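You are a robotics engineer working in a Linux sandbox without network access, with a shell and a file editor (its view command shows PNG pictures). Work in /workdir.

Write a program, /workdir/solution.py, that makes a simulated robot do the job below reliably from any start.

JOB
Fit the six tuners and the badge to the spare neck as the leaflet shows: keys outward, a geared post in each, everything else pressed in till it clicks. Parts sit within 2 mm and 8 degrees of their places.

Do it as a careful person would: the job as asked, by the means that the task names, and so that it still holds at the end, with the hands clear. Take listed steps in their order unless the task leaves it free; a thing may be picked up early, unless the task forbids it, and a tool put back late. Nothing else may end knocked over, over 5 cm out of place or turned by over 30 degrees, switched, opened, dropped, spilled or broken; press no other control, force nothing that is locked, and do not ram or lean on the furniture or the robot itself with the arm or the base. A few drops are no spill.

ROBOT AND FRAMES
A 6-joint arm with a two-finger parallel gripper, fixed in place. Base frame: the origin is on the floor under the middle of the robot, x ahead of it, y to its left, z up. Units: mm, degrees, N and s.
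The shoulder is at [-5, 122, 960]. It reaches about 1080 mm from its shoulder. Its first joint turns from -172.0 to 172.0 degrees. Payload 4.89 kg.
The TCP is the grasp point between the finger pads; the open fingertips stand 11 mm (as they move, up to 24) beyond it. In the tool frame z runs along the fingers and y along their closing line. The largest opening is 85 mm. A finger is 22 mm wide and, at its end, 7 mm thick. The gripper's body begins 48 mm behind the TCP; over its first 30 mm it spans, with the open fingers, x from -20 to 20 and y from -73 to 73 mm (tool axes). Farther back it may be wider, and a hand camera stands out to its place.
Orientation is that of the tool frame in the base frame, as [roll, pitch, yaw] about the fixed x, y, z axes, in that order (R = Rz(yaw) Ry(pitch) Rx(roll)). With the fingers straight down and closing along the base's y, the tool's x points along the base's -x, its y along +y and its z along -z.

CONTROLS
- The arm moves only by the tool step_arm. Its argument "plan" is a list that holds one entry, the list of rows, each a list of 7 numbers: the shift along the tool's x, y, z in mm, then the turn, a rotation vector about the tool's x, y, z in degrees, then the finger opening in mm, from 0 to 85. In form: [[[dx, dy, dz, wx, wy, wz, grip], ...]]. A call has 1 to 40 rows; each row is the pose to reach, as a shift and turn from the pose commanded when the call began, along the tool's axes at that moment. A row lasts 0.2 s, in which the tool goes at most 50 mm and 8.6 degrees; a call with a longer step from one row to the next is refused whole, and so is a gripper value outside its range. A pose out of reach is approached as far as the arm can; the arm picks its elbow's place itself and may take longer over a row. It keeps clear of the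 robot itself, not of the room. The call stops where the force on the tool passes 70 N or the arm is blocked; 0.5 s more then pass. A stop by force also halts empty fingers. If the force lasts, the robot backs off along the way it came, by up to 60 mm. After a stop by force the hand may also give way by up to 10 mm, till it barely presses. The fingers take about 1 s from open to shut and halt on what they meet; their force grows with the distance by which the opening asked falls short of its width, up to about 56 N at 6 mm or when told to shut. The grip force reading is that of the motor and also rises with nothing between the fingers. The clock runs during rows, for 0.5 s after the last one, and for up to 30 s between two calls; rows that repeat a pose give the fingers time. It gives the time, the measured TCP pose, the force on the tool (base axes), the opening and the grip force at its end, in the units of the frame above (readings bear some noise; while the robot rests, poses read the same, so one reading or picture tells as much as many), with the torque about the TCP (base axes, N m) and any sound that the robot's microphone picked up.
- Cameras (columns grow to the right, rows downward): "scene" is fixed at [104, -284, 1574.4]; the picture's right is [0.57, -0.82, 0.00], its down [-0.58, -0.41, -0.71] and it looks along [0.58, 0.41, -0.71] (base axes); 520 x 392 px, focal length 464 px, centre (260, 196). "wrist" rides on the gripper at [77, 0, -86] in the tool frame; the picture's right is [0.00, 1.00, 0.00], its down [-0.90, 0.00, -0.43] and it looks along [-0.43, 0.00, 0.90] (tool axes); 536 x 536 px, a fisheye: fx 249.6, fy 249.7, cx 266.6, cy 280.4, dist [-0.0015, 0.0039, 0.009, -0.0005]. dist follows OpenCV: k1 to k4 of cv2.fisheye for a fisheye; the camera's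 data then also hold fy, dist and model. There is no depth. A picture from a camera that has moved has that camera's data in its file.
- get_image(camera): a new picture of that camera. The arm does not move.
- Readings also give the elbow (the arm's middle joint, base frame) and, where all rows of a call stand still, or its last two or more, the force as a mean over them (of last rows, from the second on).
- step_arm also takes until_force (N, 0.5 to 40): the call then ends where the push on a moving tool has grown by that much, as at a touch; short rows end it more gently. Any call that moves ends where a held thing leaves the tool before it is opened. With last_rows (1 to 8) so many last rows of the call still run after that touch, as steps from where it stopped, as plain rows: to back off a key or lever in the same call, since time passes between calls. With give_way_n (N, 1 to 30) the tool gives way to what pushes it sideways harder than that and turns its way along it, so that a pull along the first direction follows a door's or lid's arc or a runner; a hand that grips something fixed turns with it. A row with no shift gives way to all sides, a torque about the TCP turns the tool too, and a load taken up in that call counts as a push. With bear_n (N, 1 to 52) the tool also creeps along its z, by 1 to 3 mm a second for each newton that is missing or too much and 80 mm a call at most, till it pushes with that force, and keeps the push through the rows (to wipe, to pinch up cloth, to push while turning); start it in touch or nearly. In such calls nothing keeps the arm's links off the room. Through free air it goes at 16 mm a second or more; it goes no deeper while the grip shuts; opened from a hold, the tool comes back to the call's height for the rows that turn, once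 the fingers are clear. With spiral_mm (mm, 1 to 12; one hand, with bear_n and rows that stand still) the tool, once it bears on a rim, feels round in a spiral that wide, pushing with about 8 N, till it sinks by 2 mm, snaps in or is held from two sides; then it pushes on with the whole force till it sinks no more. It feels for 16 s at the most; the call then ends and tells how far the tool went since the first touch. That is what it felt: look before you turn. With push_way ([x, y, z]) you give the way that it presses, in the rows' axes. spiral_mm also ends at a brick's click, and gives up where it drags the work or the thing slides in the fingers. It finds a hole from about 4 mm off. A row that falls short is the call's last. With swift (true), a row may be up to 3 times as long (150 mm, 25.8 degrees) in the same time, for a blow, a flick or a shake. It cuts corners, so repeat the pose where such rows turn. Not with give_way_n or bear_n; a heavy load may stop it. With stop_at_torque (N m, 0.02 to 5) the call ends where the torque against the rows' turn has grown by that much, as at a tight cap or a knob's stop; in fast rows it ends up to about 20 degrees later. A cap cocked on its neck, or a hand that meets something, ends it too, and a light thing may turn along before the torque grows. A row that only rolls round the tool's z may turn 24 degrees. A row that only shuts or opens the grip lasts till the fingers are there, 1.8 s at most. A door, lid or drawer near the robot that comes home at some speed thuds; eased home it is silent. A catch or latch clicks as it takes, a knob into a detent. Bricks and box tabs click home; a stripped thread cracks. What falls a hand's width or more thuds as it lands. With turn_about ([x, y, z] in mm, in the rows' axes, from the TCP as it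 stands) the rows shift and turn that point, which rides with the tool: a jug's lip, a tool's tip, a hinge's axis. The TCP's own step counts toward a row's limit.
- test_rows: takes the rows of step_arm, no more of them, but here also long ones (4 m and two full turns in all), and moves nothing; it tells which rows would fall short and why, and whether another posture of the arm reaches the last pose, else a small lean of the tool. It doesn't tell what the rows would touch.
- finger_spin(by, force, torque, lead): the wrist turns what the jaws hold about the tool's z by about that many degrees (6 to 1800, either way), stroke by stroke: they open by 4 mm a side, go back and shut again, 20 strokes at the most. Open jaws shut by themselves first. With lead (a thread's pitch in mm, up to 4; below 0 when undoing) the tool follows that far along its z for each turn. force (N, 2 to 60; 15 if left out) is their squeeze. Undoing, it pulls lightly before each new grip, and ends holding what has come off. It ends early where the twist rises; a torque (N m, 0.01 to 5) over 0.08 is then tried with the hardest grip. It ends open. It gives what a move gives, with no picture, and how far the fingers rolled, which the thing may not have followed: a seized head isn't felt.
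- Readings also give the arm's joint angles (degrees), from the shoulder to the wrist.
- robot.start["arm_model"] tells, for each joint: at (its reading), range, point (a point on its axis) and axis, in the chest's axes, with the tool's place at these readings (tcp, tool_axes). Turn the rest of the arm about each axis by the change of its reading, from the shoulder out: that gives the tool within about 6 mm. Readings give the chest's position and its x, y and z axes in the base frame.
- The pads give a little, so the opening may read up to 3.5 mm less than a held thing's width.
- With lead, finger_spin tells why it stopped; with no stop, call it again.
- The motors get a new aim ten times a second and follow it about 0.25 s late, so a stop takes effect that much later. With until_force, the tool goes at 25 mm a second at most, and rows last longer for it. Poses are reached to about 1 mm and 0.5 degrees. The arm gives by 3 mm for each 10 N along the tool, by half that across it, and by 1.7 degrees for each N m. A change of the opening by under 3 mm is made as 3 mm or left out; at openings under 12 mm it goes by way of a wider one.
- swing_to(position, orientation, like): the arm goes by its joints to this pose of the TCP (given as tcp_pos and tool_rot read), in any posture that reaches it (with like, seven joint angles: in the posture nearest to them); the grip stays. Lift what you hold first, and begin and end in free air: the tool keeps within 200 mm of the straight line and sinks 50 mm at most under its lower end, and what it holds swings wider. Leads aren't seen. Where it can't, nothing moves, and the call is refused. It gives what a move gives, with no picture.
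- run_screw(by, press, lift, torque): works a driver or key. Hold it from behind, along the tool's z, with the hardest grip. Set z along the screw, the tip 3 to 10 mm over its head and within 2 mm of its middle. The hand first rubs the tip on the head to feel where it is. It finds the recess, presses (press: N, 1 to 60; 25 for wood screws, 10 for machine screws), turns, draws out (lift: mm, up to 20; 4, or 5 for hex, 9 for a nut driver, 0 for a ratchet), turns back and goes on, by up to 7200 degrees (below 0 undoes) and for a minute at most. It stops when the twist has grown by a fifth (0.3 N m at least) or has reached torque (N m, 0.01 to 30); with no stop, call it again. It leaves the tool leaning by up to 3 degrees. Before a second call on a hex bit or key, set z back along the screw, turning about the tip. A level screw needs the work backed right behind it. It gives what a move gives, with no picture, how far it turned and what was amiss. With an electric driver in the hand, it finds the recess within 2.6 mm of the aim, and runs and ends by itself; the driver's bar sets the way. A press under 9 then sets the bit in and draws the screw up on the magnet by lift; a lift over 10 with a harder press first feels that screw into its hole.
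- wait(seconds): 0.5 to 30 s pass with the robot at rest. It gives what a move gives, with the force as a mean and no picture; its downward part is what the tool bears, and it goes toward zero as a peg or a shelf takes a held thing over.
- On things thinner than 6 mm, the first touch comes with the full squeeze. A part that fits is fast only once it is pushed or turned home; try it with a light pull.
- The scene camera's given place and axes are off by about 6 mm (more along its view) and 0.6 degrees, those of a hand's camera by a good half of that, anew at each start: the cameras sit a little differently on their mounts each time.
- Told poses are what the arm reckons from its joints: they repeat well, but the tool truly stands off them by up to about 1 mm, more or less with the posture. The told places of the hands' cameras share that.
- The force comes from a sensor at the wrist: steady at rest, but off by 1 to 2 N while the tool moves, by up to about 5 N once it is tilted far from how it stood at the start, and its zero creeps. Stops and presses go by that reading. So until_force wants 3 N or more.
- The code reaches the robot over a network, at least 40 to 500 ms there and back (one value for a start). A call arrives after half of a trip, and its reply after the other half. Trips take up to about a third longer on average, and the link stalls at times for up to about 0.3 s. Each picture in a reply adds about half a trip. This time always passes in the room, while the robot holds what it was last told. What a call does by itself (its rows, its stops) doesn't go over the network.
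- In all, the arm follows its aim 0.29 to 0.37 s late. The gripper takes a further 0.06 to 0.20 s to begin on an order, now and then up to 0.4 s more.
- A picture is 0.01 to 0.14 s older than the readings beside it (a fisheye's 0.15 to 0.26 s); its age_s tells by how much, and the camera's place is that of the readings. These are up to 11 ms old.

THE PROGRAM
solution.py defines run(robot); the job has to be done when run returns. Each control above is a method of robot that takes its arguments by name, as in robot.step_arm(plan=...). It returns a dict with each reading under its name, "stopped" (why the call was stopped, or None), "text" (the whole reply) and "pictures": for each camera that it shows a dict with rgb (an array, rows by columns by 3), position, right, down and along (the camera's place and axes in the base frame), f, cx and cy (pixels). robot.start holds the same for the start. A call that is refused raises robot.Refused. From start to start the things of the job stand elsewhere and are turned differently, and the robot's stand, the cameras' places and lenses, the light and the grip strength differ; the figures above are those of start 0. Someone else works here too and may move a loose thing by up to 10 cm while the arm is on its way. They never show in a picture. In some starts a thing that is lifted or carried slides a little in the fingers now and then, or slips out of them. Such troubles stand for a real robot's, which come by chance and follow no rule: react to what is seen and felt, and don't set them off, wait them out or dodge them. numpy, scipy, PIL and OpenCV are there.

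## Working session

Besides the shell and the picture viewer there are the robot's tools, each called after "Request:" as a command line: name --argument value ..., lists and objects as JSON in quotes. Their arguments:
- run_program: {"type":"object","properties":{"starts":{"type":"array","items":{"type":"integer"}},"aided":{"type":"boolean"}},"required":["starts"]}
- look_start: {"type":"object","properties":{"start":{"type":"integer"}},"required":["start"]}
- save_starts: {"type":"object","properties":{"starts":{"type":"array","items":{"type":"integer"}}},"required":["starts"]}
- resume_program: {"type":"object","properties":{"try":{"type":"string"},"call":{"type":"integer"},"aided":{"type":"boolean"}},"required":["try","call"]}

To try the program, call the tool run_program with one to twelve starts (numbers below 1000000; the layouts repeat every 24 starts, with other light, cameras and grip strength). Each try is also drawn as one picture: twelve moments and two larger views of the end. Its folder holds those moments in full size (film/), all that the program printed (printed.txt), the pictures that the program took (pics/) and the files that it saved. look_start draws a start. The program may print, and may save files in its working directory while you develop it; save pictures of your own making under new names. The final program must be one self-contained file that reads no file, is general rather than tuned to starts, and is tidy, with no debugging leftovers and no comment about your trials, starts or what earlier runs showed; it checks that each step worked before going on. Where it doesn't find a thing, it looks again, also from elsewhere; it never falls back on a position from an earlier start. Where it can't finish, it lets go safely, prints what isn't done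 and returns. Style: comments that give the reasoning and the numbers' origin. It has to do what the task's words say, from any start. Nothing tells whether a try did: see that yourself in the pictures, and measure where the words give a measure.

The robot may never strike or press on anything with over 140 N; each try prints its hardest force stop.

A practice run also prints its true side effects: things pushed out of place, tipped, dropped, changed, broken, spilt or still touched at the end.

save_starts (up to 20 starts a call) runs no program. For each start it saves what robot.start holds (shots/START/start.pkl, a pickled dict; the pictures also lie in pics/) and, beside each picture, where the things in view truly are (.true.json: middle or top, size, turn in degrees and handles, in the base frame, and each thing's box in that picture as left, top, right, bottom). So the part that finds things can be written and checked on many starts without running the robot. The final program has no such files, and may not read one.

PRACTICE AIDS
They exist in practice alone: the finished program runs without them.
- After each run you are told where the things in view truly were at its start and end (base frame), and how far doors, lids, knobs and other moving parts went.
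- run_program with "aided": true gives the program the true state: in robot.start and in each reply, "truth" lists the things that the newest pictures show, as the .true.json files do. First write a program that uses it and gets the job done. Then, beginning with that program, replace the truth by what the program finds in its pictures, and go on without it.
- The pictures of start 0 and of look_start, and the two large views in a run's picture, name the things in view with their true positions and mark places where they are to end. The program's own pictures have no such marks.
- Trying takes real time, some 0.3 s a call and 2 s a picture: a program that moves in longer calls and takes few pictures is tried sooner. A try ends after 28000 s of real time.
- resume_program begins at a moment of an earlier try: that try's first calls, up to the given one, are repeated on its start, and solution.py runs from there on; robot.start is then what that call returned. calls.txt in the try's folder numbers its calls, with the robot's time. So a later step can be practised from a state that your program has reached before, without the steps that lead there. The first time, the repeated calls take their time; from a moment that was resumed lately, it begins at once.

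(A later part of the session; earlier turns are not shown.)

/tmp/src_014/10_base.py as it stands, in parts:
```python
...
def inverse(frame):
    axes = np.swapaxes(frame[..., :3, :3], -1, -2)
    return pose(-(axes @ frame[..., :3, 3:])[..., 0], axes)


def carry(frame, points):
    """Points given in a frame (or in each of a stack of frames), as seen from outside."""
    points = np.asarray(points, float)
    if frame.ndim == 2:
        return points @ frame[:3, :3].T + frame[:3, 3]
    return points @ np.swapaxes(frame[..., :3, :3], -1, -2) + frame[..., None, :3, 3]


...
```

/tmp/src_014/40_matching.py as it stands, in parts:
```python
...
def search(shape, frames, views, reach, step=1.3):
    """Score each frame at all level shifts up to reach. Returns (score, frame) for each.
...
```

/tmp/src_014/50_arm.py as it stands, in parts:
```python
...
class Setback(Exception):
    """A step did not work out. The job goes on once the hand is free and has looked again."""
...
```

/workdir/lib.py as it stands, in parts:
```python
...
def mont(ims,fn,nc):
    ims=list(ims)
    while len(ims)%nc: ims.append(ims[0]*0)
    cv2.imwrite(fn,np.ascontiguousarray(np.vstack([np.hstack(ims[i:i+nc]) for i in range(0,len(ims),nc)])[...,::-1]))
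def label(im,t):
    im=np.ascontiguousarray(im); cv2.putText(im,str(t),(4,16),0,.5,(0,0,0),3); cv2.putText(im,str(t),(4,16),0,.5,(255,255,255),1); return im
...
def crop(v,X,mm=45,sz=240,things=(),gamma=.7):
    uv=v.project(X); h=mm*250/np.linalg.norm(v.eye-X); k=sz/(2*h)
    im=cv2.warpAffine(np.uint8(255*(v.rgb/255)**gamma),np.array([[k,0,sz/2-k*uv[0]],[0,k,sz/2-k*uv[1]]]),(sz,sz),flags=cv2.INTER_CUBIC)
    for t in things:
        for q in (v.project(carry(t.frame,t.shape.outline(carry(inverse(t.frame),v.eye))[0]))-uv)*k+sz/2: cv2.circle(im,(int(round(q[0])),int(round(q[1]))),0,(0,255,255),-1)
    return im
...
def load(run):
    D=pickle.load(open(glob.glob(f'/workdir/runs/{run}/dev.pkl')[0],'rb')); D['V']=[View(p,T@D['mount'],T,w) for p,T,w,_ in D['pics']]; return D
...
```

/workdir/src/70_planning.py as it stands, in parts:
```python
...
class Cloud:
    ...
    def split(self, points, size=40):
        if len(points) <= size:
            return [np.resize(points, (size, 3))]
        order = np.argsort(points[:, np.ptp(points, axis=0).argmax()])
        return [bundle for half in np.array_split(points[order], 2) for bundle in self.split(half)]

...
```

```bash
cd /workdir; cat > lv.py <<'E'
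import sys,re
r=sys.argv[1]; a=int(sys.argv[2]); b=int(sys.argv[3]); pat=sys.argv[4] if len(sys.argv)>4 else None
L=open(f'runs/{r}/dev.log').read().splitlines()
for i,l in enumerate(L):
    if a<=i<b and (pat is None or re.search(pat,l)):
        l=re.sub(r' +',' ',l).replace("the force on the tool changed by as much as w","touch").replace("it sank and bears again, or is held from two","sank").replace("'until_force'","uf").replace("'bear_n'","bear").replace("'spiral_mm'","sp").replace(' tuner','').replace('[ ','[').replace(' ]',']').replace(' []','').replace("Setback(","(")
        print(i,l.strip().split(' ',1)[1][:250])
E
wc -l runs/015*/dev.log; python lv.py 015_start37 0 200
```

```text
  157 runs/015_start26/dev.log
  394 runs/015_start32/dev.log
  245 runs/015_start34/dev.log
  171 runs/015_start37/dev.log
  967 total
0 neck [470.2 611.7 740.] 44.91068126698214 mount [82.1 2.3 -89.3]
1 >survey [9]
2 found <tr [62.6 108.8 11.4] tilt 46 key 39 s0.65> <tr [-132.5 451.5 10.3] tilt 21 key -169 s0.56> <tr [-140.5 143.3 22.3] tilt 3 key -2 s0.51> <tr [226.1 -324.5 8.8] tilt 25 key -78 s0.31> <tr [307.6 -305.1 6.7] tilt 38 key 95 s0.27>
3 found <ba [-61.7 252. 12.4] tilt 47 key 101 s0.56> <ba [-171.4 244.2 22.4] tilt 2 key 178 s0.56> <ba [-56.2 377.1 12.] tilt 46 key 3 s0.52>
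4 found <po [-6.2 -314.1 23.] tilt 2 key 45 s0.55> <po [102.3 -161.6 22.2] tilt 1 key 45 s0.53> <po [127.3 150.6 22.6] tilt 1 key 45 s0.51> <po [-46.3 -287.4 22.9] tilt 1 key 45 s0.49> <po [-58.5 63.7 22.] tilt 3 key 45 s0.46> <po [103.2 -220.1 22.7] t
5 found <ca [26. -201.8 22.8] tilt 0 key 45 s0.71> <ca [-145.9 -197.3 22.6] tilt 0 key 45 s0.69> <ca [-16.9 -200.6 22.8] tilt 0 key 45 s0.69> <ca [-103. -198.4 22.7] tilt 0 key 45 s0.69> <ca [-188.9 -196.3 22.5] tilt 0 key 45 s0.68> <ca [-60. -199.4 22
6 found <ba [84.5 1.3 5.6] tilt 0 key 45 s0.60> <ba [240.8 -310.9 6.6] tilt 0 key 45 s0.39>
7 >clear_head
8 >fit_one treble
9 <inspect <treble [62.4 108.5 11.5] tilt 47 key 38 s0.55>
10 take <plan 17.2 w18 tilt 47> -> <treble [38.9 -47.5 51.5] tilt 0 key 0 s0.00>
11 lastlook pic38 s0.64 moved [-0.7 1. -0.] [-0. -0. -0.2]
12 INJECTED slip
13 !bring ('the treble is not in the fingers as it should be')
14 <let_go <treble [66.3 110.3 97.7] tilt 48 key 34 s0.55>
15 >search_for <treble [66.3 110.3 97.7] tilt 48 key 34 s0.55>
16 <inspect <treble [-132.4 451.4 9.4] tilt 21 key -169 s0.57>
17 take <plan 8.3 w18 tilt 21> -> <treble [38.9 -47.5 51.5] tilt 0 key 0 s0.00>
18 lastlook pic42 s0.66 moved [-0.3 0.3 -0.] [0. -0. -1.3]
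19 regard pic43 moved [-0. 0.1 0.1] [-0. 0.5 -1.1] lean 1 truth-est [-0.2 -0.1 -0.9] tilt 1 vs 1
20 send#106 t220.3 {uf: 5} @[20.6 -35.2 79.2] off [-0.3 -0.2 0.8] tilt 1 F [0.2, 0.3, 0.5] w 18.0 touch
21 send#107 t222.1 {bear: 30} @[21. -35.1 78.7] off [0.3 0.4 -0.5] tilt 1 F [-3.86, -3.75, 22.06] w 17.7
22 <let_go <treble [39.2 -47.7 52.1] tilt 1 key -0 s0.57>
23 seated [44] True
24 >tamp treble @[22. -44.1 49.]
25 send#113 t231.6 {uf: 5} @[22. -44. 89.2] off [-0. 0.1 1.3] tilt 0 F [0.7, 0.4, 0.8] w 0.0 touch
26 send#114 t234.3 {bear: 52} @[21.8 -43.9 87.7] off [-0.2 -0.1 -1.5] tilt 1 F [-7.34, -7.49, 39.85] w 0.0 ['heard: snap']
27 >fit_one treble
28 <inspect <treble [-140.2 142.9 21.9] tilt 2 key -2 s0.61>
29 take <plan 7.3 w18 tilt 2> -> <treble [38.9 -3.4 51.5] tilt 0 key 0 s0.00>
30 lastlook pic48 s0.47 moved [0. 0.2 -0.] [0. 0. 0.1]
31 INJECTED slip
32 !bring ('the treble is not in the fingers as it should be')
33 <let_go <treble [-140.3 154. 82.5] tilt 21 key -1 s0.61>
34 >search_for <treble [-140.3 154. 82.5] tilt 21 key -1 s0.61>
35 <fixtures_stand True
36 found <tr [-155.8 122.6 30.9] tilt 170 key -11 s0.44> <tr [226.1 -324.5 8.8] tilt 25 key -78 s0.31> <tr [307.6 -305.1 6.7] tilt 38 key 95 s0.27> {'thorough': True}
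37 <inspect <treble [-155.6 122.6 30.7] tilt 169 key -11 s0.45>
38 take <plan 43.9 w18 tilt 61> -> <treble [-120. 439.1 18.2] tilt 82 key 45 s0.00>
39 lastlook pic60 s0.43 moved [-0.1 0.2 -0.] [0. 0. 0.4]
40 <let_go <treble [-118.4 439.4 18.5] tilt 82 key 45 s0.45>
41 <inspect <treble [-118.5 438.7 15.6] tilt 89 key 39 s0.40>
42 take <plan 21.8 w18 tilt 51> -> <treble [38.9 -3.4 51.5] tilt 0 key 0 s0.00>
43 lastlook pic64 s0.41 moved [0.1 0.2 0.] [0. 0. 1.4]
44 regard pic65 moved [0.2 0.1 -0.4] [-0.5 -1.2 -0.6] lean 38 truth-est [0.2 1. -0.1] tilt 2 vs 1
45 send#187 t434.4 {uf: 5} @[21. 14.8 89.1] off [0.7 0.9 10.6] tilt 39 F [0.1, -0.9, -0.5] w 18.0 touch
46 send#188 t443.4 {bear: 10, sp: 3} @[19.2 15.7 80.2] off [-1.9 -0.6 -8.9] tilt 39 F [-0.75, -0.83, 6.1] w 17.7 sank
47 send#189 t445.2 {bear: 30} @[19.4 16.5 78.4] off [-0.4 0.7 -1.8] tilt 41 F [-3.31, -6.31, 20.43] w 17.7 ['heard: snap']
48 <let_go <treble [38.9 -2.4 52.3] tilt 2 key 0 s0.40>
49 >fit_one treble
50 !inspect ('there is no treble where one was expected')
51 >search_for <treble [226.1 -324.5 8.8] tilt 25 key -78 s0.31>
52 <fixtures_stand True
53 found <tr [307.6 -305.1 6.7] tilt 38 key 95 s0.27> {'thorough': True}
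54 !inspect ('there is no treble where one was expected')
55 >search_for <treble [307.6 -305.1 6.7] tilt 38 key 95 s0.27>
56 <fixtures_stand True
57 found {'thorough': True}
58 >survey
59 found <tr [71.6 43.2 9.5] tilt 21 key -174 s0.65>
60 found <ba [-61.5 251.6 12.6] tilt 47 key 101 s0.52> <ba [-171.2 244. 22.5] tilt 2 key 179 s0.50> <ba [-56.2 376.8 12.4] tilt 47 key 3 s0.49>
61 found <po [-56.9 63.2 22.7] tilt 1 key 45 s0.61> <po [-5.9 -315.1 22.9] tilt 0 key 45 s0.52> <po [-45.7 -287.5 23.] tilt 0 key 45 s0.50> <po [101.8 -161.4 22.7] tilt 1 key 45 s0.46> <po [102.8 -219.2 23.] tilt 3 key 45 s0.45> <po [127.4 150.4 23.1] t
62 found <ca [-103.1 -198.8 22.8] tilt 0 key 45 s0.70> <ca [-146. -197.7 22.8] tilt 0 key 45 s0.67> <ca [26. -202.1 22.7] tilt 0 key 45 s0.65> <ca [-60. -200. 22.9] tilt 0 key 45 s0.64> <ca [-17.1 -201. 22.7] tilt 0 key 45 s0.64> <ca [-188.8 -196.7 23.]
63 found <ba [84.2 1.1 6.1] tilt 0 key 45 s0.63>
64 <inspect <treble [71.7 43.2 9.4] tilt 21 key -174 s0.67>
65 take <plan 10.8 w18 tilt 11> -> <treble [38.9 40.7 51.5] tilt 0 key -0 s0.00>
66 lastlook pic95 s0.64 moved [0.2 0.2 0.] [-0. -0. 0.5]
67 INJECTED slip
68 !bring ('the treble is not in the fingers as it should be')
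69 <let_go <treble [73.3 40.4 73.3] tilt 26 key -173 s0.67>
70 >search_for <treble [73.3 40.4 73.3] tilt 26 key -173 s0.67>
71 <fixtures_stand True
72 found <tr [145. 97.1 10.9] tilt 170 key 57 s0.57> {'thorough': True}
73 <inspect <treble [145.1 97.2 10.6] tilt 170 key 56 s0.65>
74 take <plan 66.7 w18 tilt 34> -> <treble [-156.3 418.5 19.3] tilt 120 key -162 s0.00>
75 lastlook pic106 s0.60 moved [0.2 -0. -0.] [-0. 0. -0.1]
76 <let_go <treble [-156.8 418.5 18.6] tilt 120 key -162 s0.65>
77 <inspect <treble [-159.2 406.3 10.8] tilt 170 key -178 s0.57>
78 take <plan 62.3 w18 tilt 41> -> <treble [-162.6 452.6 17.7] tilt 126 key 106 s0.00>
79 lastlook pic110 s0.65 moved [0. 0.2 -0.] [0. 0. -0.3]
80 <let_go <treble [-162.7 452.3 18.1] tilt 126 key 106 s0.57>
81 seated [111, 112, 113] False
82 <inspect <treble [-172. 449.1 11.1] tilt 170 key 74 s0.49>
83 take <plan 58.6 w18 tilt 52> -> <treble [-164.8 442.9 27.1] tilt 86 key -138 s0.00>
84 lastlook pic117 s0.56 moved [-0. 0.4 -0.] [-0. 0. 0.1]
85 <let_go <treble [-165.1 443.4 27.2] tilt 86 key -138 s0.49>
86 !inspect ('there is no treble where one was expected')
87 >search_for <treble [-165.1 443.4 27.2] tilt 86 key -138 s0.49>
88 <fixtures_stand True
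89 found {'thorough': True}
90 >survey
91 found <tr [-164.4 444. 11.8] tilt 49 key -140 s0.26> <tr [-262.4 -109.4 10.] tilt 49 key -79 s0.21>
92 found <ba [-61.3 252. 11.9] tilt 46 key 100 s0.55> <ba [-55.8 377.1 12.4] tilt 48 key 4 s0.55> <ba [-171.3 244.7 22.] tilt 3 key 179 s0.50>
93 found <po [-57. 63.3 22.6] tilt 0 key 45 s0.63> <po [-45.9 -287.4 22.7] tilt 1 key 45 s0.54> <po [-5.8 -315. 23.] tilt 0 key 45 s0.52> <po [102.2 -160.7 22.9] tilt 1 key 45 s0.49> <po [127.9 150.6 22.6] tilt 0 key 45 s0.45> <po [103.4 -220.2 22.9] ti
94 found <ca [-16.6 -200.7 22.6] tilt 0 key 45 s0.71> <ca [26.3 -201.9 22.6] tilt 0 key 45 s0.69> <ca [-102.4 -198.6 22.5] tilt 0 key 45 s0.66> <ca [-59.5 -199.7 22.5] tilt 0 key 45 s0.66> <ca [-145.5 -197.3 22.4] tilt 0 key 45 s0.62> <ca [-188.6 -196.2
95 found <ba [84.5 1.4 5.9] tilt 0 key 45 s0.59> <ba [-202. -290.9 6.1] tilt 0 key 45 s0.28>
96 found <tr [-164.4 444. 11.8] tilt 49 key -140 s0.26> <tr [-262.4 -109.4 10.] tilt 49 key -79 s0.21> {'thorough': True}
97 !inspect ('there is no treble where one was expected')
98 >search_for <treble [-164.4 444. 11.8] tilt 49 key -140 s0.26>
99 <fixtures_stand True
100 found <tr [-262.4 -109.4 10.] tilt 49 key -79 s0.21> {'thorough': True}
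101 !inspect ('there is no treble where one was expected')
102 >search_for <treble [-262.4 -109.4 10.] tilt 49 key -79 s0.21>
103 <fixtures_stand True
104 found {'thorough': True}
105 >survey
106 found <tr [304.8 -297.5 9.] tilt 38 key 95 s0.25>
107 found <ba [-61.7 251.9 12.3] tilt 46 key 100 s0.56> <ba [-171.4 244.2 22.4] tilt 2 key 178 s0.53> <ba [-56.3 377. 12.4] tilt 48 key 3 s0.51> <ba [-168.3 452. 9.6] tilt 20 key -153 s0.25>
108 found <po [-6.2 -314.7 22.9] tilt 1 key 45 s0.53> <po [-57.5 63. 22.9] tilt 1 key 45 s0.50> <po [-46.1 -287.9 22.7] tilt 1 key 45 s0.48> <po [103.3 -220.1 22.4] tilt 0 key 45 s0.47> <po [127.3 151.4 22.7] tilt 1 key 45 s0.47> <po [102.6 -161.3 22.4] 
109 found <ca [-16.9 -200.8 22.8] tilt 0 key 45 s0.74> <ca [25.9 -201.8 22.5] tilt 0 key 45 s0.73> <ca [-146. -197.3 22.8] tilt 0 key 45 s0.70> <ca [-60. -199.7 22.7] tilt 0 key 45 s0.70> <ca [-102.9 -198.4 22.7] tilt 0 key 45 s0.69> <ca [-189. -196.1 22
110 found <ba [84.3 1.3 6.2] tilt 0 key 45 s0.54> <ba [240.6 -311.6 6.6] tilt 0 key 45 s0.27>
111 found <tr [303.5 -305.6 10.2] tilt 42 key 96 s0.32> <tr [-162.9 446.4 8.1] tilt 15 key -121 s0.25> <tr [223.5 -324.1 8.6] tilt 13 key -89 s0.24> {'thorough': True}
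112 seated [186, 187, 188] False
113 !inspect ('there is no treble where one was expected')
114 >search_for <treble [303.5 -305.6 10.2] tilt 42 key 96 s0.32>
115 <fixtures_stand True
116 found <tr [-162.9 446.4 8.1] tilt 15 key -121 s0.25> <tr [223.5 -324.1 8.6] tilt 13 key -89 s0.24> {'thorough': True}
117 !inspect ('there is no treble where one was expected')
118 >search_for <treble [-162.9 446.4 8.1] tilt 15 key -121 s0.25>
119 <fixtures_stand True
120 found <tr [223.5 -324.1 8.6] tilt 13 key -89 s0.24> {'thorough': True}
121 !inspect ('there is no treble where one was expected')
122 >search_for <treble [223.5 -324.1 8.6] tilt 13 key -89 s0.24>
123 <fixtures_stand True
124 found {'thorough': True}
125 >survey
126 found
127 found <ba [-61.6 251.7 12.2] tilt 47 key 100 s0.55> <ba [-171.2 244. 22.4] tilt 3 key 179 s0.54> <ba [-56.4 376.9 12.] tilt 47 key 3 s0.49> <ba [-170.4 451.4 11.7] tilt 40 key -141 s0.26>
128 found <po [-57.3 63.1 23.] tilt 0 key 45 s0.58> <po [-5.7 -315.3 22.9] tilt 1 key 45 s0.50> <po [-45.7 -287.7 23.] tilt 0 key 45 s0.48> <po [102. -161.3 22.5] tilt 0 key 45 s0.47> <po [104. -219.8 22.7] tilt 2 key 45 s0.44> <po [127.3 150.1 22.6] til
129 found <ca [26. -202.3 22.6] tilt 0 key 45 s0.66> <ca [-103. -198.9 22.9] tilt 0 key 45 s0.65> <ca [-59.9 -200. 22.9] tilt 0 key 45 s0.65> <ca [-145.8 -197.8 22.9] tilt 0 key 45 s0.65> <ca [-17. -201.2 22.7] tilt 0 key 45 s0.62> <ca [-188.8 -196.8 23.
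130 found <ba [84.1 1.1 6.2] tilt 0 key 45 s0.61>
131 found {'thorough': True}
132 seated [229, 230, 231] False
133 >survey
134 found <tr [-164.4 444.1 12.1] tilt 50 key -141 s0.26>
135 found <ba [-56. 377.1 12.] tilt 48 key 4 s0.56> <ba [-61.4 252.2 12.3] tilt 46 key 100 s0.55> <ba [-171.3 244.7 22.1] tilt 3 key 179 s0.51>
136 found <po [-56.9 63.3 22.9] tilt 0 key 45 s0.66> <po [102. -160.6 22.7] tilt 1 key 45 s0.54> <po [-6. -314.9 22.9] tilt 0 key 45 s0.51> <po [-45.9 -287.5 22.5] tilt 1 key 45 s0.50> <po [103.5 -220.1 22.8] tilt 0 key 45 s0.45> <po [128.2 150.4 22.7] t
137 found <ca [26.2 -201.7 22.6] tilt 0 key 45 s0.71> <ca [-16.7 -200.7 22.5] tilt 0 key 45 s0.71> <ca [-59.7 -199.6 22.4] tilt 0 key 45 s0.68> <ca [-102.5 -198.6 22.6] tilt 0 key 45 s0.65> <ca [-188.6 -196.2 22.4] tilt 0 key 45 s0.62> <ca [-145.6 -197.4
138 found <ba [84.4 1.5 6.] tilt 0 key 45 s0.60> <ba [-201.2 -291.8 5.7] tilt 0 key 45 s0.24>
139 found <tr [-164.4 444.1 12.1] tilt 50 key -141 s0.26> {'thorough': True}
140 seated [253, 254, 255] False
141 !inspect ('there is no treble where one was expected')
142 >search_for <treble [-164.4 444.1 12.1] tilt 50 key -141 s0.26>
143 <fixtures_stand True
144 found {'thorough': True}
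145 >survey
146 found <tr [306.8 -304.6 8.] tilt 38 key 95 s0.28> <tr [222.9 -324.5 10.2] tilt 13 key -95 s0.20>
147 found <ba [-62.1 252. 12.9] tilt 47 key 101 s0.54> <ba [-171.6 244.3 22.6] tilt 2 key 178 s0.53> <ba [-56.5 376.8 12.] tilt 47 key 3 s0.51> <ba [-168.9 452.2 10.1] tilt 23 key -152 s0.25>
148 found <po [-6.3 -314.2 23.1] tilt 2 key 45 s0.53> <po [-58.3 63.3 23.] tilt 1 key 45 s0.51> <po [127. 150.7 23.3] tilt 2 key 45 s0.51> <po [-46.2 -287.9 22.8] tilt 2 key 45 s0.48> <po [102.9 -220.2 22.6] tilt 1 key 45 s0.45> <po [102.5 -161.3 22.5] t
149 found <ca [-16.9 -200.7 22.7] tilt 0 key 45 s0.73> <ca [25.8 -201.6 22.5] tilt 0 key 45 s0.71> <ca [-103. -198.3 22.7] tilt 0 key 45 s0.69> <ca [-60.1 -199.5 22.8] tilt 0 key 45 s0.69> <ca [-145.9 -197.4 22.6] tilt 0 key 45 s0.68> <ca [-188.9 -196.2 
150 found <ba [84.4 1.1 6.4] tilt 0 key 45 s0.51> <ba [240.5 -311. 6.6] tilt 0 key 45 s0.25>
151 found <tr [307.1 -304.7 7.7] tilt 39 key 95 s0.29> <tr [222.2 -323.8 9.1] tilt 11 key -91 s0.23> {'thorough': True}
152 !inspect ('there is no treble where one was expected')
153 >search_for <treble [307.1 -304.7 7.7] tilt 39 key 95 s0.29>
154 <fixtures_stand True
155 found <tr [222.2 -323.8 9.1] tilt 11 key -91 s0.23> {'thorough': True}
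156 !inspect ('there is no treble where one was expected')
157 >search_for <treble [222.2 -323.8 9.1] tilt 11 key -91 s0.23>
158 <fixtures_stand True
159 found {'thorough': True}
160 >survey
161 found
162 found <ba [-61.5 251.5 12.3] tilt 47 key 100 s0.55> <ba [-171.2 243.9 22.5] tilt 3 key 179 s0.50> <ba [-56.1 376.8 11.7] tilt 48 key 3 s0.47> <ba [-170.4 451.6 11.] tilt 39 key -141 s0.28>
163 found <po [-57. 63.1 23.3] tilt 1 key 45 s0.59> <po [-5.6 -315. 22.9] tilt 1 key 45 s0.53> <po [-45.4 -287.6 23.] tilt 1 key 45 s0.48> <po [102.2 -161.5 22.6] tilt 1 key 45 s0.48> <po [127.3 150.1 22.9] tilt 1 key 45 s0.44> <po [103.3 -220.4 22.6] ti
164 found <ca [-103. -198.9 22.6] tilt 0 key 45 s0.65> <ca [25.9 -202.1 22.5] tilt 0 key 45 s0.64> <ca [-59.9 -200.1 22.5] tilt 0 key 45 s0.63> <ca [-145.8 -197.6 22.8] tilt 0 key 45 s0.63> <ca [-17.1 -200.9 22.5] tilt 0 key 45 s0.62> <ca [-188.8 -196.6 
165 found <ba [84.1 1. 6.2] tilt 0 key 45 s0.62>
166 found {'thorough': True}
167 seated [314, 315, 316] False
168 !fit_one ('a treble could not be fitted')
169 >withdraw
170 end
```

```bash
cd /workdir; export OMP_NUM_THREADS=1 OPENBLAS_NUM_THREADS=1; cat > t_e.py <<'E'
from lib import *
r=sys.argv[1]; D=load(r); F=D['neck']; idx=[int(x) for x in sys.argv[2].split(',')]; X=np.array([float(x) for x in sys.argv[3].split(',')])
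mm=float(sys.argv[4]) if len(sys.argv)>4 else 40
ims=[]
for i in idx:
    v=D['V'][i]; ims.append(label(crop(v,carry(F,X),mm,300),i))
    for t in D['pics'][i][3] or []:
        c=carry(inverse(F),t['centre'])
        if np.linalg.norm(c-X)<mm: print(i,t['name'],c,t.get('tilt'),t.get('yaw_deg',t.get('turn')))
mont(ims,'v/a.png',min(len(ims),4))
E
python t_e.py 015_start37 114,115,116,117,118,119,120,121 -165,445,12
```

```text
114 treble tuner [-171.8  449.8   11. ] 170 None
115 treble tuner [-171.8  449.8   11. ] 170 None
116 treble tuner [-171.8  449.8   11. ] 170 None
117 treble tuner [-171.8  449.8   11. ] 170 None
118 treble tuner [-163.3  444.2   16. ] 90 None
119 treble tuner [-163.3  444.2   16. ] 90 None
120 treble tuner [-163.3  444.2   16. ] 90 None
121 treble tuner [-163.3  444.2   16. ] 90 None
```

View /workdir/v/a.png

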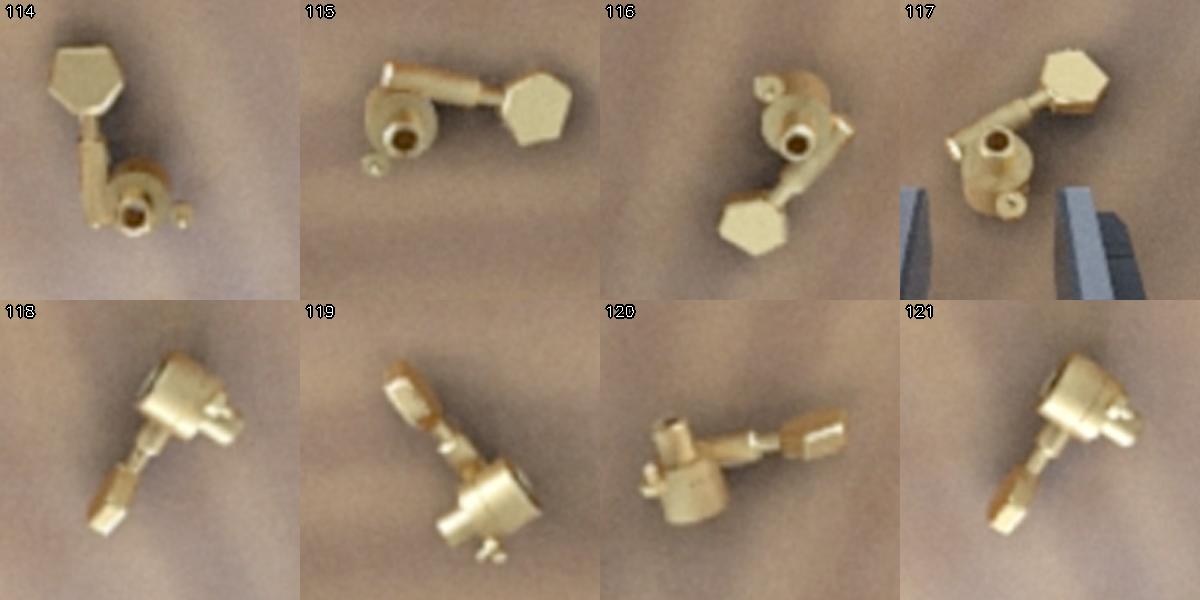

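```bash
cd /workdir; python lv.py 015_start26 0 200 | grep -v -E "found <(ca|ba|po)|fixtures_stand|lastlook" | cut -c1-200
```

```text
0 neck [765.2 149.7 740.1] -0.18601614156048257 mount [77.1 1.8 -81.8]
1 >survey [9]
2 found <tr [-73.1 217.4 9.4] tilt 21 key 169 s0.58> <tr [-236.2 -97.1 9.6] tilt 22 key 110 s0.57> <tr [-157.8 392.3 12.] tilt 48 key -147 s0.50> <tr [225.1 -323.9 11.4] tilt 25 key -81 s0.31>
7 >clear_head
8 >fit_one treble
9 <inspect <treble [-73.2 217.1 10.] tilt 21 key 169 s0.61>
10 take <plan 8.7 w18 tilt 21> -> <treble [38.9 -47.5 51.5] tilt 0 key 0 s0.00>
12 INJECTED slip
13 !bring ('the treble is not in the fingers as it should be')
14 <let_go <treble [-73.1 214.4 82.] tilt 25 key 169 s0.61>
15 >search_for <treble [-73.1 214.4 82.] tilt 25 key 169 s0.61>
16 <inspect <treble [-236. -97.4 9.] tilt 21 key 111 s0.56>
17 take <plan 9.2 w18 tilt 21> -> <treble [38.9 -47.5 51.5] tilt 0 key 0 s0.00>
19 regard pic44 moved [-0.5 -0.2 -0.1] [0. -1.9 -1.6] lean 2 truth-est [0.2 -0.1 -0.4] tilt 2 vs 2
20 send#109 t284.6 {uf: 5} @[20.9 -35.1 86.4] off [-0.1 -0.3 8.6] tilt 2 F [-0.5, -0.4, -0.7] w 18.0 touch
21 send#110 t302.8 {bear: 10, sp: 3} @[20.3 -34.9 78.7] off [-0.6 0.2 -7.7] tilt 3 F [-0.17, -0.24, 6.08] w 17.7
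22 send#111 t304.9 {bear: 30} @[20.3 -34.7 78.2] off [0. 0.2 -0.5] tilt 3 F [4.53, -0.46, 24.26] w 17.7
23 <let_go <treble [39.1 -46.9 52.3] tilt 1 key 3 s0.56>
24 seated [45] True
25 >tamp treble @[22. -44.1 49.]
26 send#117 t316.7 {uf: 5} @[21.2 -44.1 89.3] off [-0.8 -0. 1.4] tilt 0 F [-0.1, 0.0, 0.4] w 0.0 touch
27 send#118 t319.8 {bear: 52} @[21.2 -43.8 87.6] off [0. 0.3 -1.7] tilt 0 F [-11.95, -0.29, 40.01] w 0.0 ['heard: snap']
28 >fit_one treble
29 <inspect <treble [-157.8 392.4 11.3] tilt 48 key -147 s0.51>
30 take <plan 9.8 w18 tilt 48> -> <treble [38.9 -3.4 51.5] tilt 0 key 0 s0.00>
32 INJECTED slip
33 !bring ('the treble is not in the fingers as it should be')
34 <let_go <treble [-148.8 391.1 73.5] tilt 50 key -147 s0.51>
35 >search_for <treble [-148.8 391.1 73.5] tilt 50 key -147 s0.51>
37 found <tr [-59.9 480.9 9.9] tilt 21 key 27 s0.64> <tr [225.1 -323.9 11.4] tilt 25 key -81 s0.31> {'thorough': True}
38 <inspect <treble [-60. 481.3 9.9] tilt 22 key 27 s0.71>
39 take <plan 7.5 w18 tilt 22> -> <treble [38.9 -3.4 51.5] tilt 0 key 0 s0.00>
41 regard pic61 moved [-0.3 -0.1 0.4] [0. -1.5 -1.] lean 2 truth-est [-0.5 -0.6 0.3] tilt 0 vs 1
42 send#172 t474.0 {uf: 5} @[22.2 7.9 89.7] off [0.7 -0.2 9.5] tilt 2 F [-0.3, -0.2, -0.3] w 18.0 touch
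43 send#173 t477.2 {bear: 10, sp: 3} @[21.5 8.1 80.9] off [-0.7 0.2 -8.8] tilt 2 F [-2.21, -0.11, 5.4] w 18.0 sank
44 send#174 t479.4 {bear: 30} @[21.5 8. 79.8] off [0. -0.1 -1.1] tilt 2 F [-6.22, 0.01, 21.48] w 18.0 ['heard: snap']
45 <let_go <treble [39.1 -3.7 51.3] tilt 1 key 0 s0.71>
46 >fit_one treble
47 !inspect ('there is no treble where one was expected')
48 >search_for <treble [225.1 -323.9 11.4] tilt 25 key -81 s0.31>
50 found {'thorough': True}
51 >survey
52 found <tr [-261.6 -384.5 11.3] tilt 43 key -93 s0.23>
57 found <tr [-48.3 248.3 10.7] tilt 170 key 122 s0.58> <tr [-261.6 -384.5 11.3] tilt 43 key -93 s0.23> {'thorough': True}
58 <inspect <treble [-48.7 248.5 10.9] tilt 170 key 121 s0.61>
59 >drag <treble [-48.7 248.5 10.9] tilt 170 key 121 s0.61> <plan 93.2 w0 tilt 12>
61 send#240 t660.6 {bear: 8} @[-42.3 242. 50.8] off [1. -0.2 -0.5] tilt 12 F [0.32, -0.84, 6.69] w 0.0
62 send#241 t664.1 {bear: 8} @[-78.5 242.1 29.] off [-1.2 0.3 -21.8] tilt 12 F [0.1, 0.6, -0.5] w 0.0
63 <inspect <treble [-70.2 240.6 9.6] tilt 16 key 112 s0.22>
64 take <plan 8.8 w18 tilt 16> -> <treble [38.9 40.7 51.5] tilt 0 key 0 s0.00>
66 !bring ('the treble is not in the fingers as it should be')
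67 <let_go <treble [-70.5 240. 9.6] tilt 16 key 111 s0.22>
68 >search_for <treble [-70.5 240. 9.6] tilt 16 key 111 s0.22>
70 found <tr [-52.5 249.5 11.1] tilt 170 key 121 s0.59> <tr [-261.6 -384.5 11.3] tilt 43 key -93 s0.23> <tr [-196.2 229.2 27.9] tilt 23 key 173 s0.22> {'thorough': True}
71 <inspect <treble [-52.6 249.6 11.4] tilt 170 key 121 s0.58>
72 >drag <treble [-52.6 249.6 11.4] tilt 170 key 121 s0.58> <plan 96.2 w0 tilt 12>
74 send#282 t790.0 {bear: 8} @[-45.6 243.8 50.8] off [1.2 -0.8 -1.6] tilt 12 F [0.21, -0.47, 6.45] w 0.0
75 send#283 t793.5 {bear: 8} @[-79.6 243.2 50.6] off [1. -0.5 -0.2] tilt 12 F [3.6, -1.9, 8.8] w 0.0
76 <inspect <treble [-74.1 259.9 10.9] tilt 170 key 125 s0.58>
77 take <plan 63.5 w18 tilt 43> -> <treble [-158.2 446.9 17.] tilt 126 key 90 s0.00>
79 <let_go <treble [-158.3 446.5 16.7] tilt 126 key 90 s0.58>
80 seated [108, 109, 110] False
81 <inspect <treble [-165.9 449.2 10.8] tilt 170 key 71 s0.56>
82 take <plan 54.4 w18 tilt 46> -> <treble [-122.3 420.8 22.9] tilt 84 key 28 s0.00>
84 <let_go <treble [-122.4 420.3 24.] tilt 84 key 28 s0.56>
85 <inspect <treble [-121.9 420.1 22.4] tilt 90 key 23 s0.22>
86 take <plan 18.4 w18 tilt 50> -> <treble [38.9 40.7 51.5] tilt 0 key 0 s0.00>
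88 !bring ('the treble is not in the fingers as it should be')
89 <let_go <treble [-121.4 420. 22.4] tilt 90 key 24 s0.22>
90 >search_for <treble [-121.4 420. 22.4] tilt 90 key 24 s0.22>
92 found <tr [-261.6 -384.5 11.3] tilt 43 key -93 s0.23> <tr [-118.9 416.2 11.3] tilt 169 key 9 s0.23> <tr [-196.2 229.2 27.9] tilt 23 key 173 s0.22> {'thorough': True}
93 !inspect ('there is no treble where one was expected')
94 >search_for <treble [-261.6 -384.5 11.3] tilt 43 key -93 s0.23>
96 found <tr [-118.9 416.2 11.3] tilt 169 key 9 s0.23> <tr [-196.2 229.2 27.9] tilt 23 key 173 s0.22> {'thorough': True}
97 !inspect ('there is no treble where one was expected')
98 >search_for <treble [-118.9 416.2 11.3] tilt 169 key 9 s0.23>
100 found <tr [-196.2 229.2 27.9] tilt 23 key 173 s0.22> <tr [-121.8 425.1 10.9] tilt 51 key 31 s0.25> {'thorough': True}
101 seated [144, 145, 146] False
102 !inspect ('there is no treble where one was expected')
103 >search_for <treble [-196.2 229.2 27.9] tilt 23 key 173 s0.22>
105 found <tr [-121.8 425.1 10.9] tilt 51 key 31 s0.25> {'thorough': True}
106 !inspect ('there is no treble where one was expected')
107 >search_for <treble [-121.8 425.1 10.9] tilt 51 key 31 s0.25>
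109 found <tr [-121.3 423. 9.2] tilt 21 key 39 s0.24> {'thorough': True}
110 !inspect ('there is no treble where one was expected')
111 >search_for <treble [-121.7 425.1 10.1] tilt 51 key 31 s0.26>
113 found <tr [-121.4 423. 8.9] tilt 20 key 39 s0.24> {'thorough': True}
114 >survey
115 found <tr [-123.4 424.3 9.4] tilt 21 key 46 s0.25>
120 found <tr [-123.4 424.3 9.4] tilt 21 key 46 s0.25> {'thorough': True}
121 !inspect ('there is no treble where one was expected')
122 >search_for <treble [-123.4 424.3 9.4] tilt 21 key 46 s0.25>
124 found <tr [-122.2 428.6 11.7] tilt 48 key 20 s0.26> {'thorough': True}
125 >survey
126 found <tr [-122.6 428. 12.8] tilt 51 key 25 s0.26>
131 found <tr [-117.4 420.2 10.] tilt 107 key 2 s0.26> {'thorough': True}
132 seated [234, 235, 236] False
133 <inspect <treble [-121.2 424.1 12.] tilt 49 key 33 s0.22>
134 take <plan 10.2 w18 tilt 39> -> <treble [38.9 40.7 51.5] tilt 0 key 0 s0.00>
136 INJECTED slip
137 !bring ('the treble is not in the fingers as it should be')
138 <let_go <treble [-121. 422.7 91.4] tilt 49 key 35 s0.22>
139 >search_for <treble [-121. 422.7 91.4] tilt 49 key 35 s0.22>
141 found <tr [-205.1 462.4 10.6] tilt 170 key 130 s0.57> {'thorough': True}
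142 <inspect <treble [-205. 462. 11.2] tilt 170 key 130 s0.55>
143 take <plan 87.5 w18 tilt 43> -> <treble [-165.1 437.9 17.2] tilt 126 key 120 s0.00>
145 <let_go <treble [-165. 437.9 17.5] tilt 126 key 120 s0.55>
146 <inspect <treble [-170.5 437.4 10.7] tilt 170 key 104 s0.54>
147 take <plan 92.3 w18 tilt 56> -> <treble [-165.1 437. 19.9] tilt 116 key 124 s0.00>
149 <let_go <treble [-165.4 437.4 19.8] tilt 116 key 124 s0.54>
150 <inspect <treble [-174. 431.3 11.1] tilt 170 key 110 s0.53>
151 take <plan 91.5 w18 tilt 43> -> <treble [-165.2 437.8 17.5] tilt 126 key 121 s0.00>
153 <let_go <treble [-164.8 438. 17.8] tilt 126 key 121 s0.53>
154 !fit_one ('a treble could not be fitted')
155 >withdraw
156 end
```

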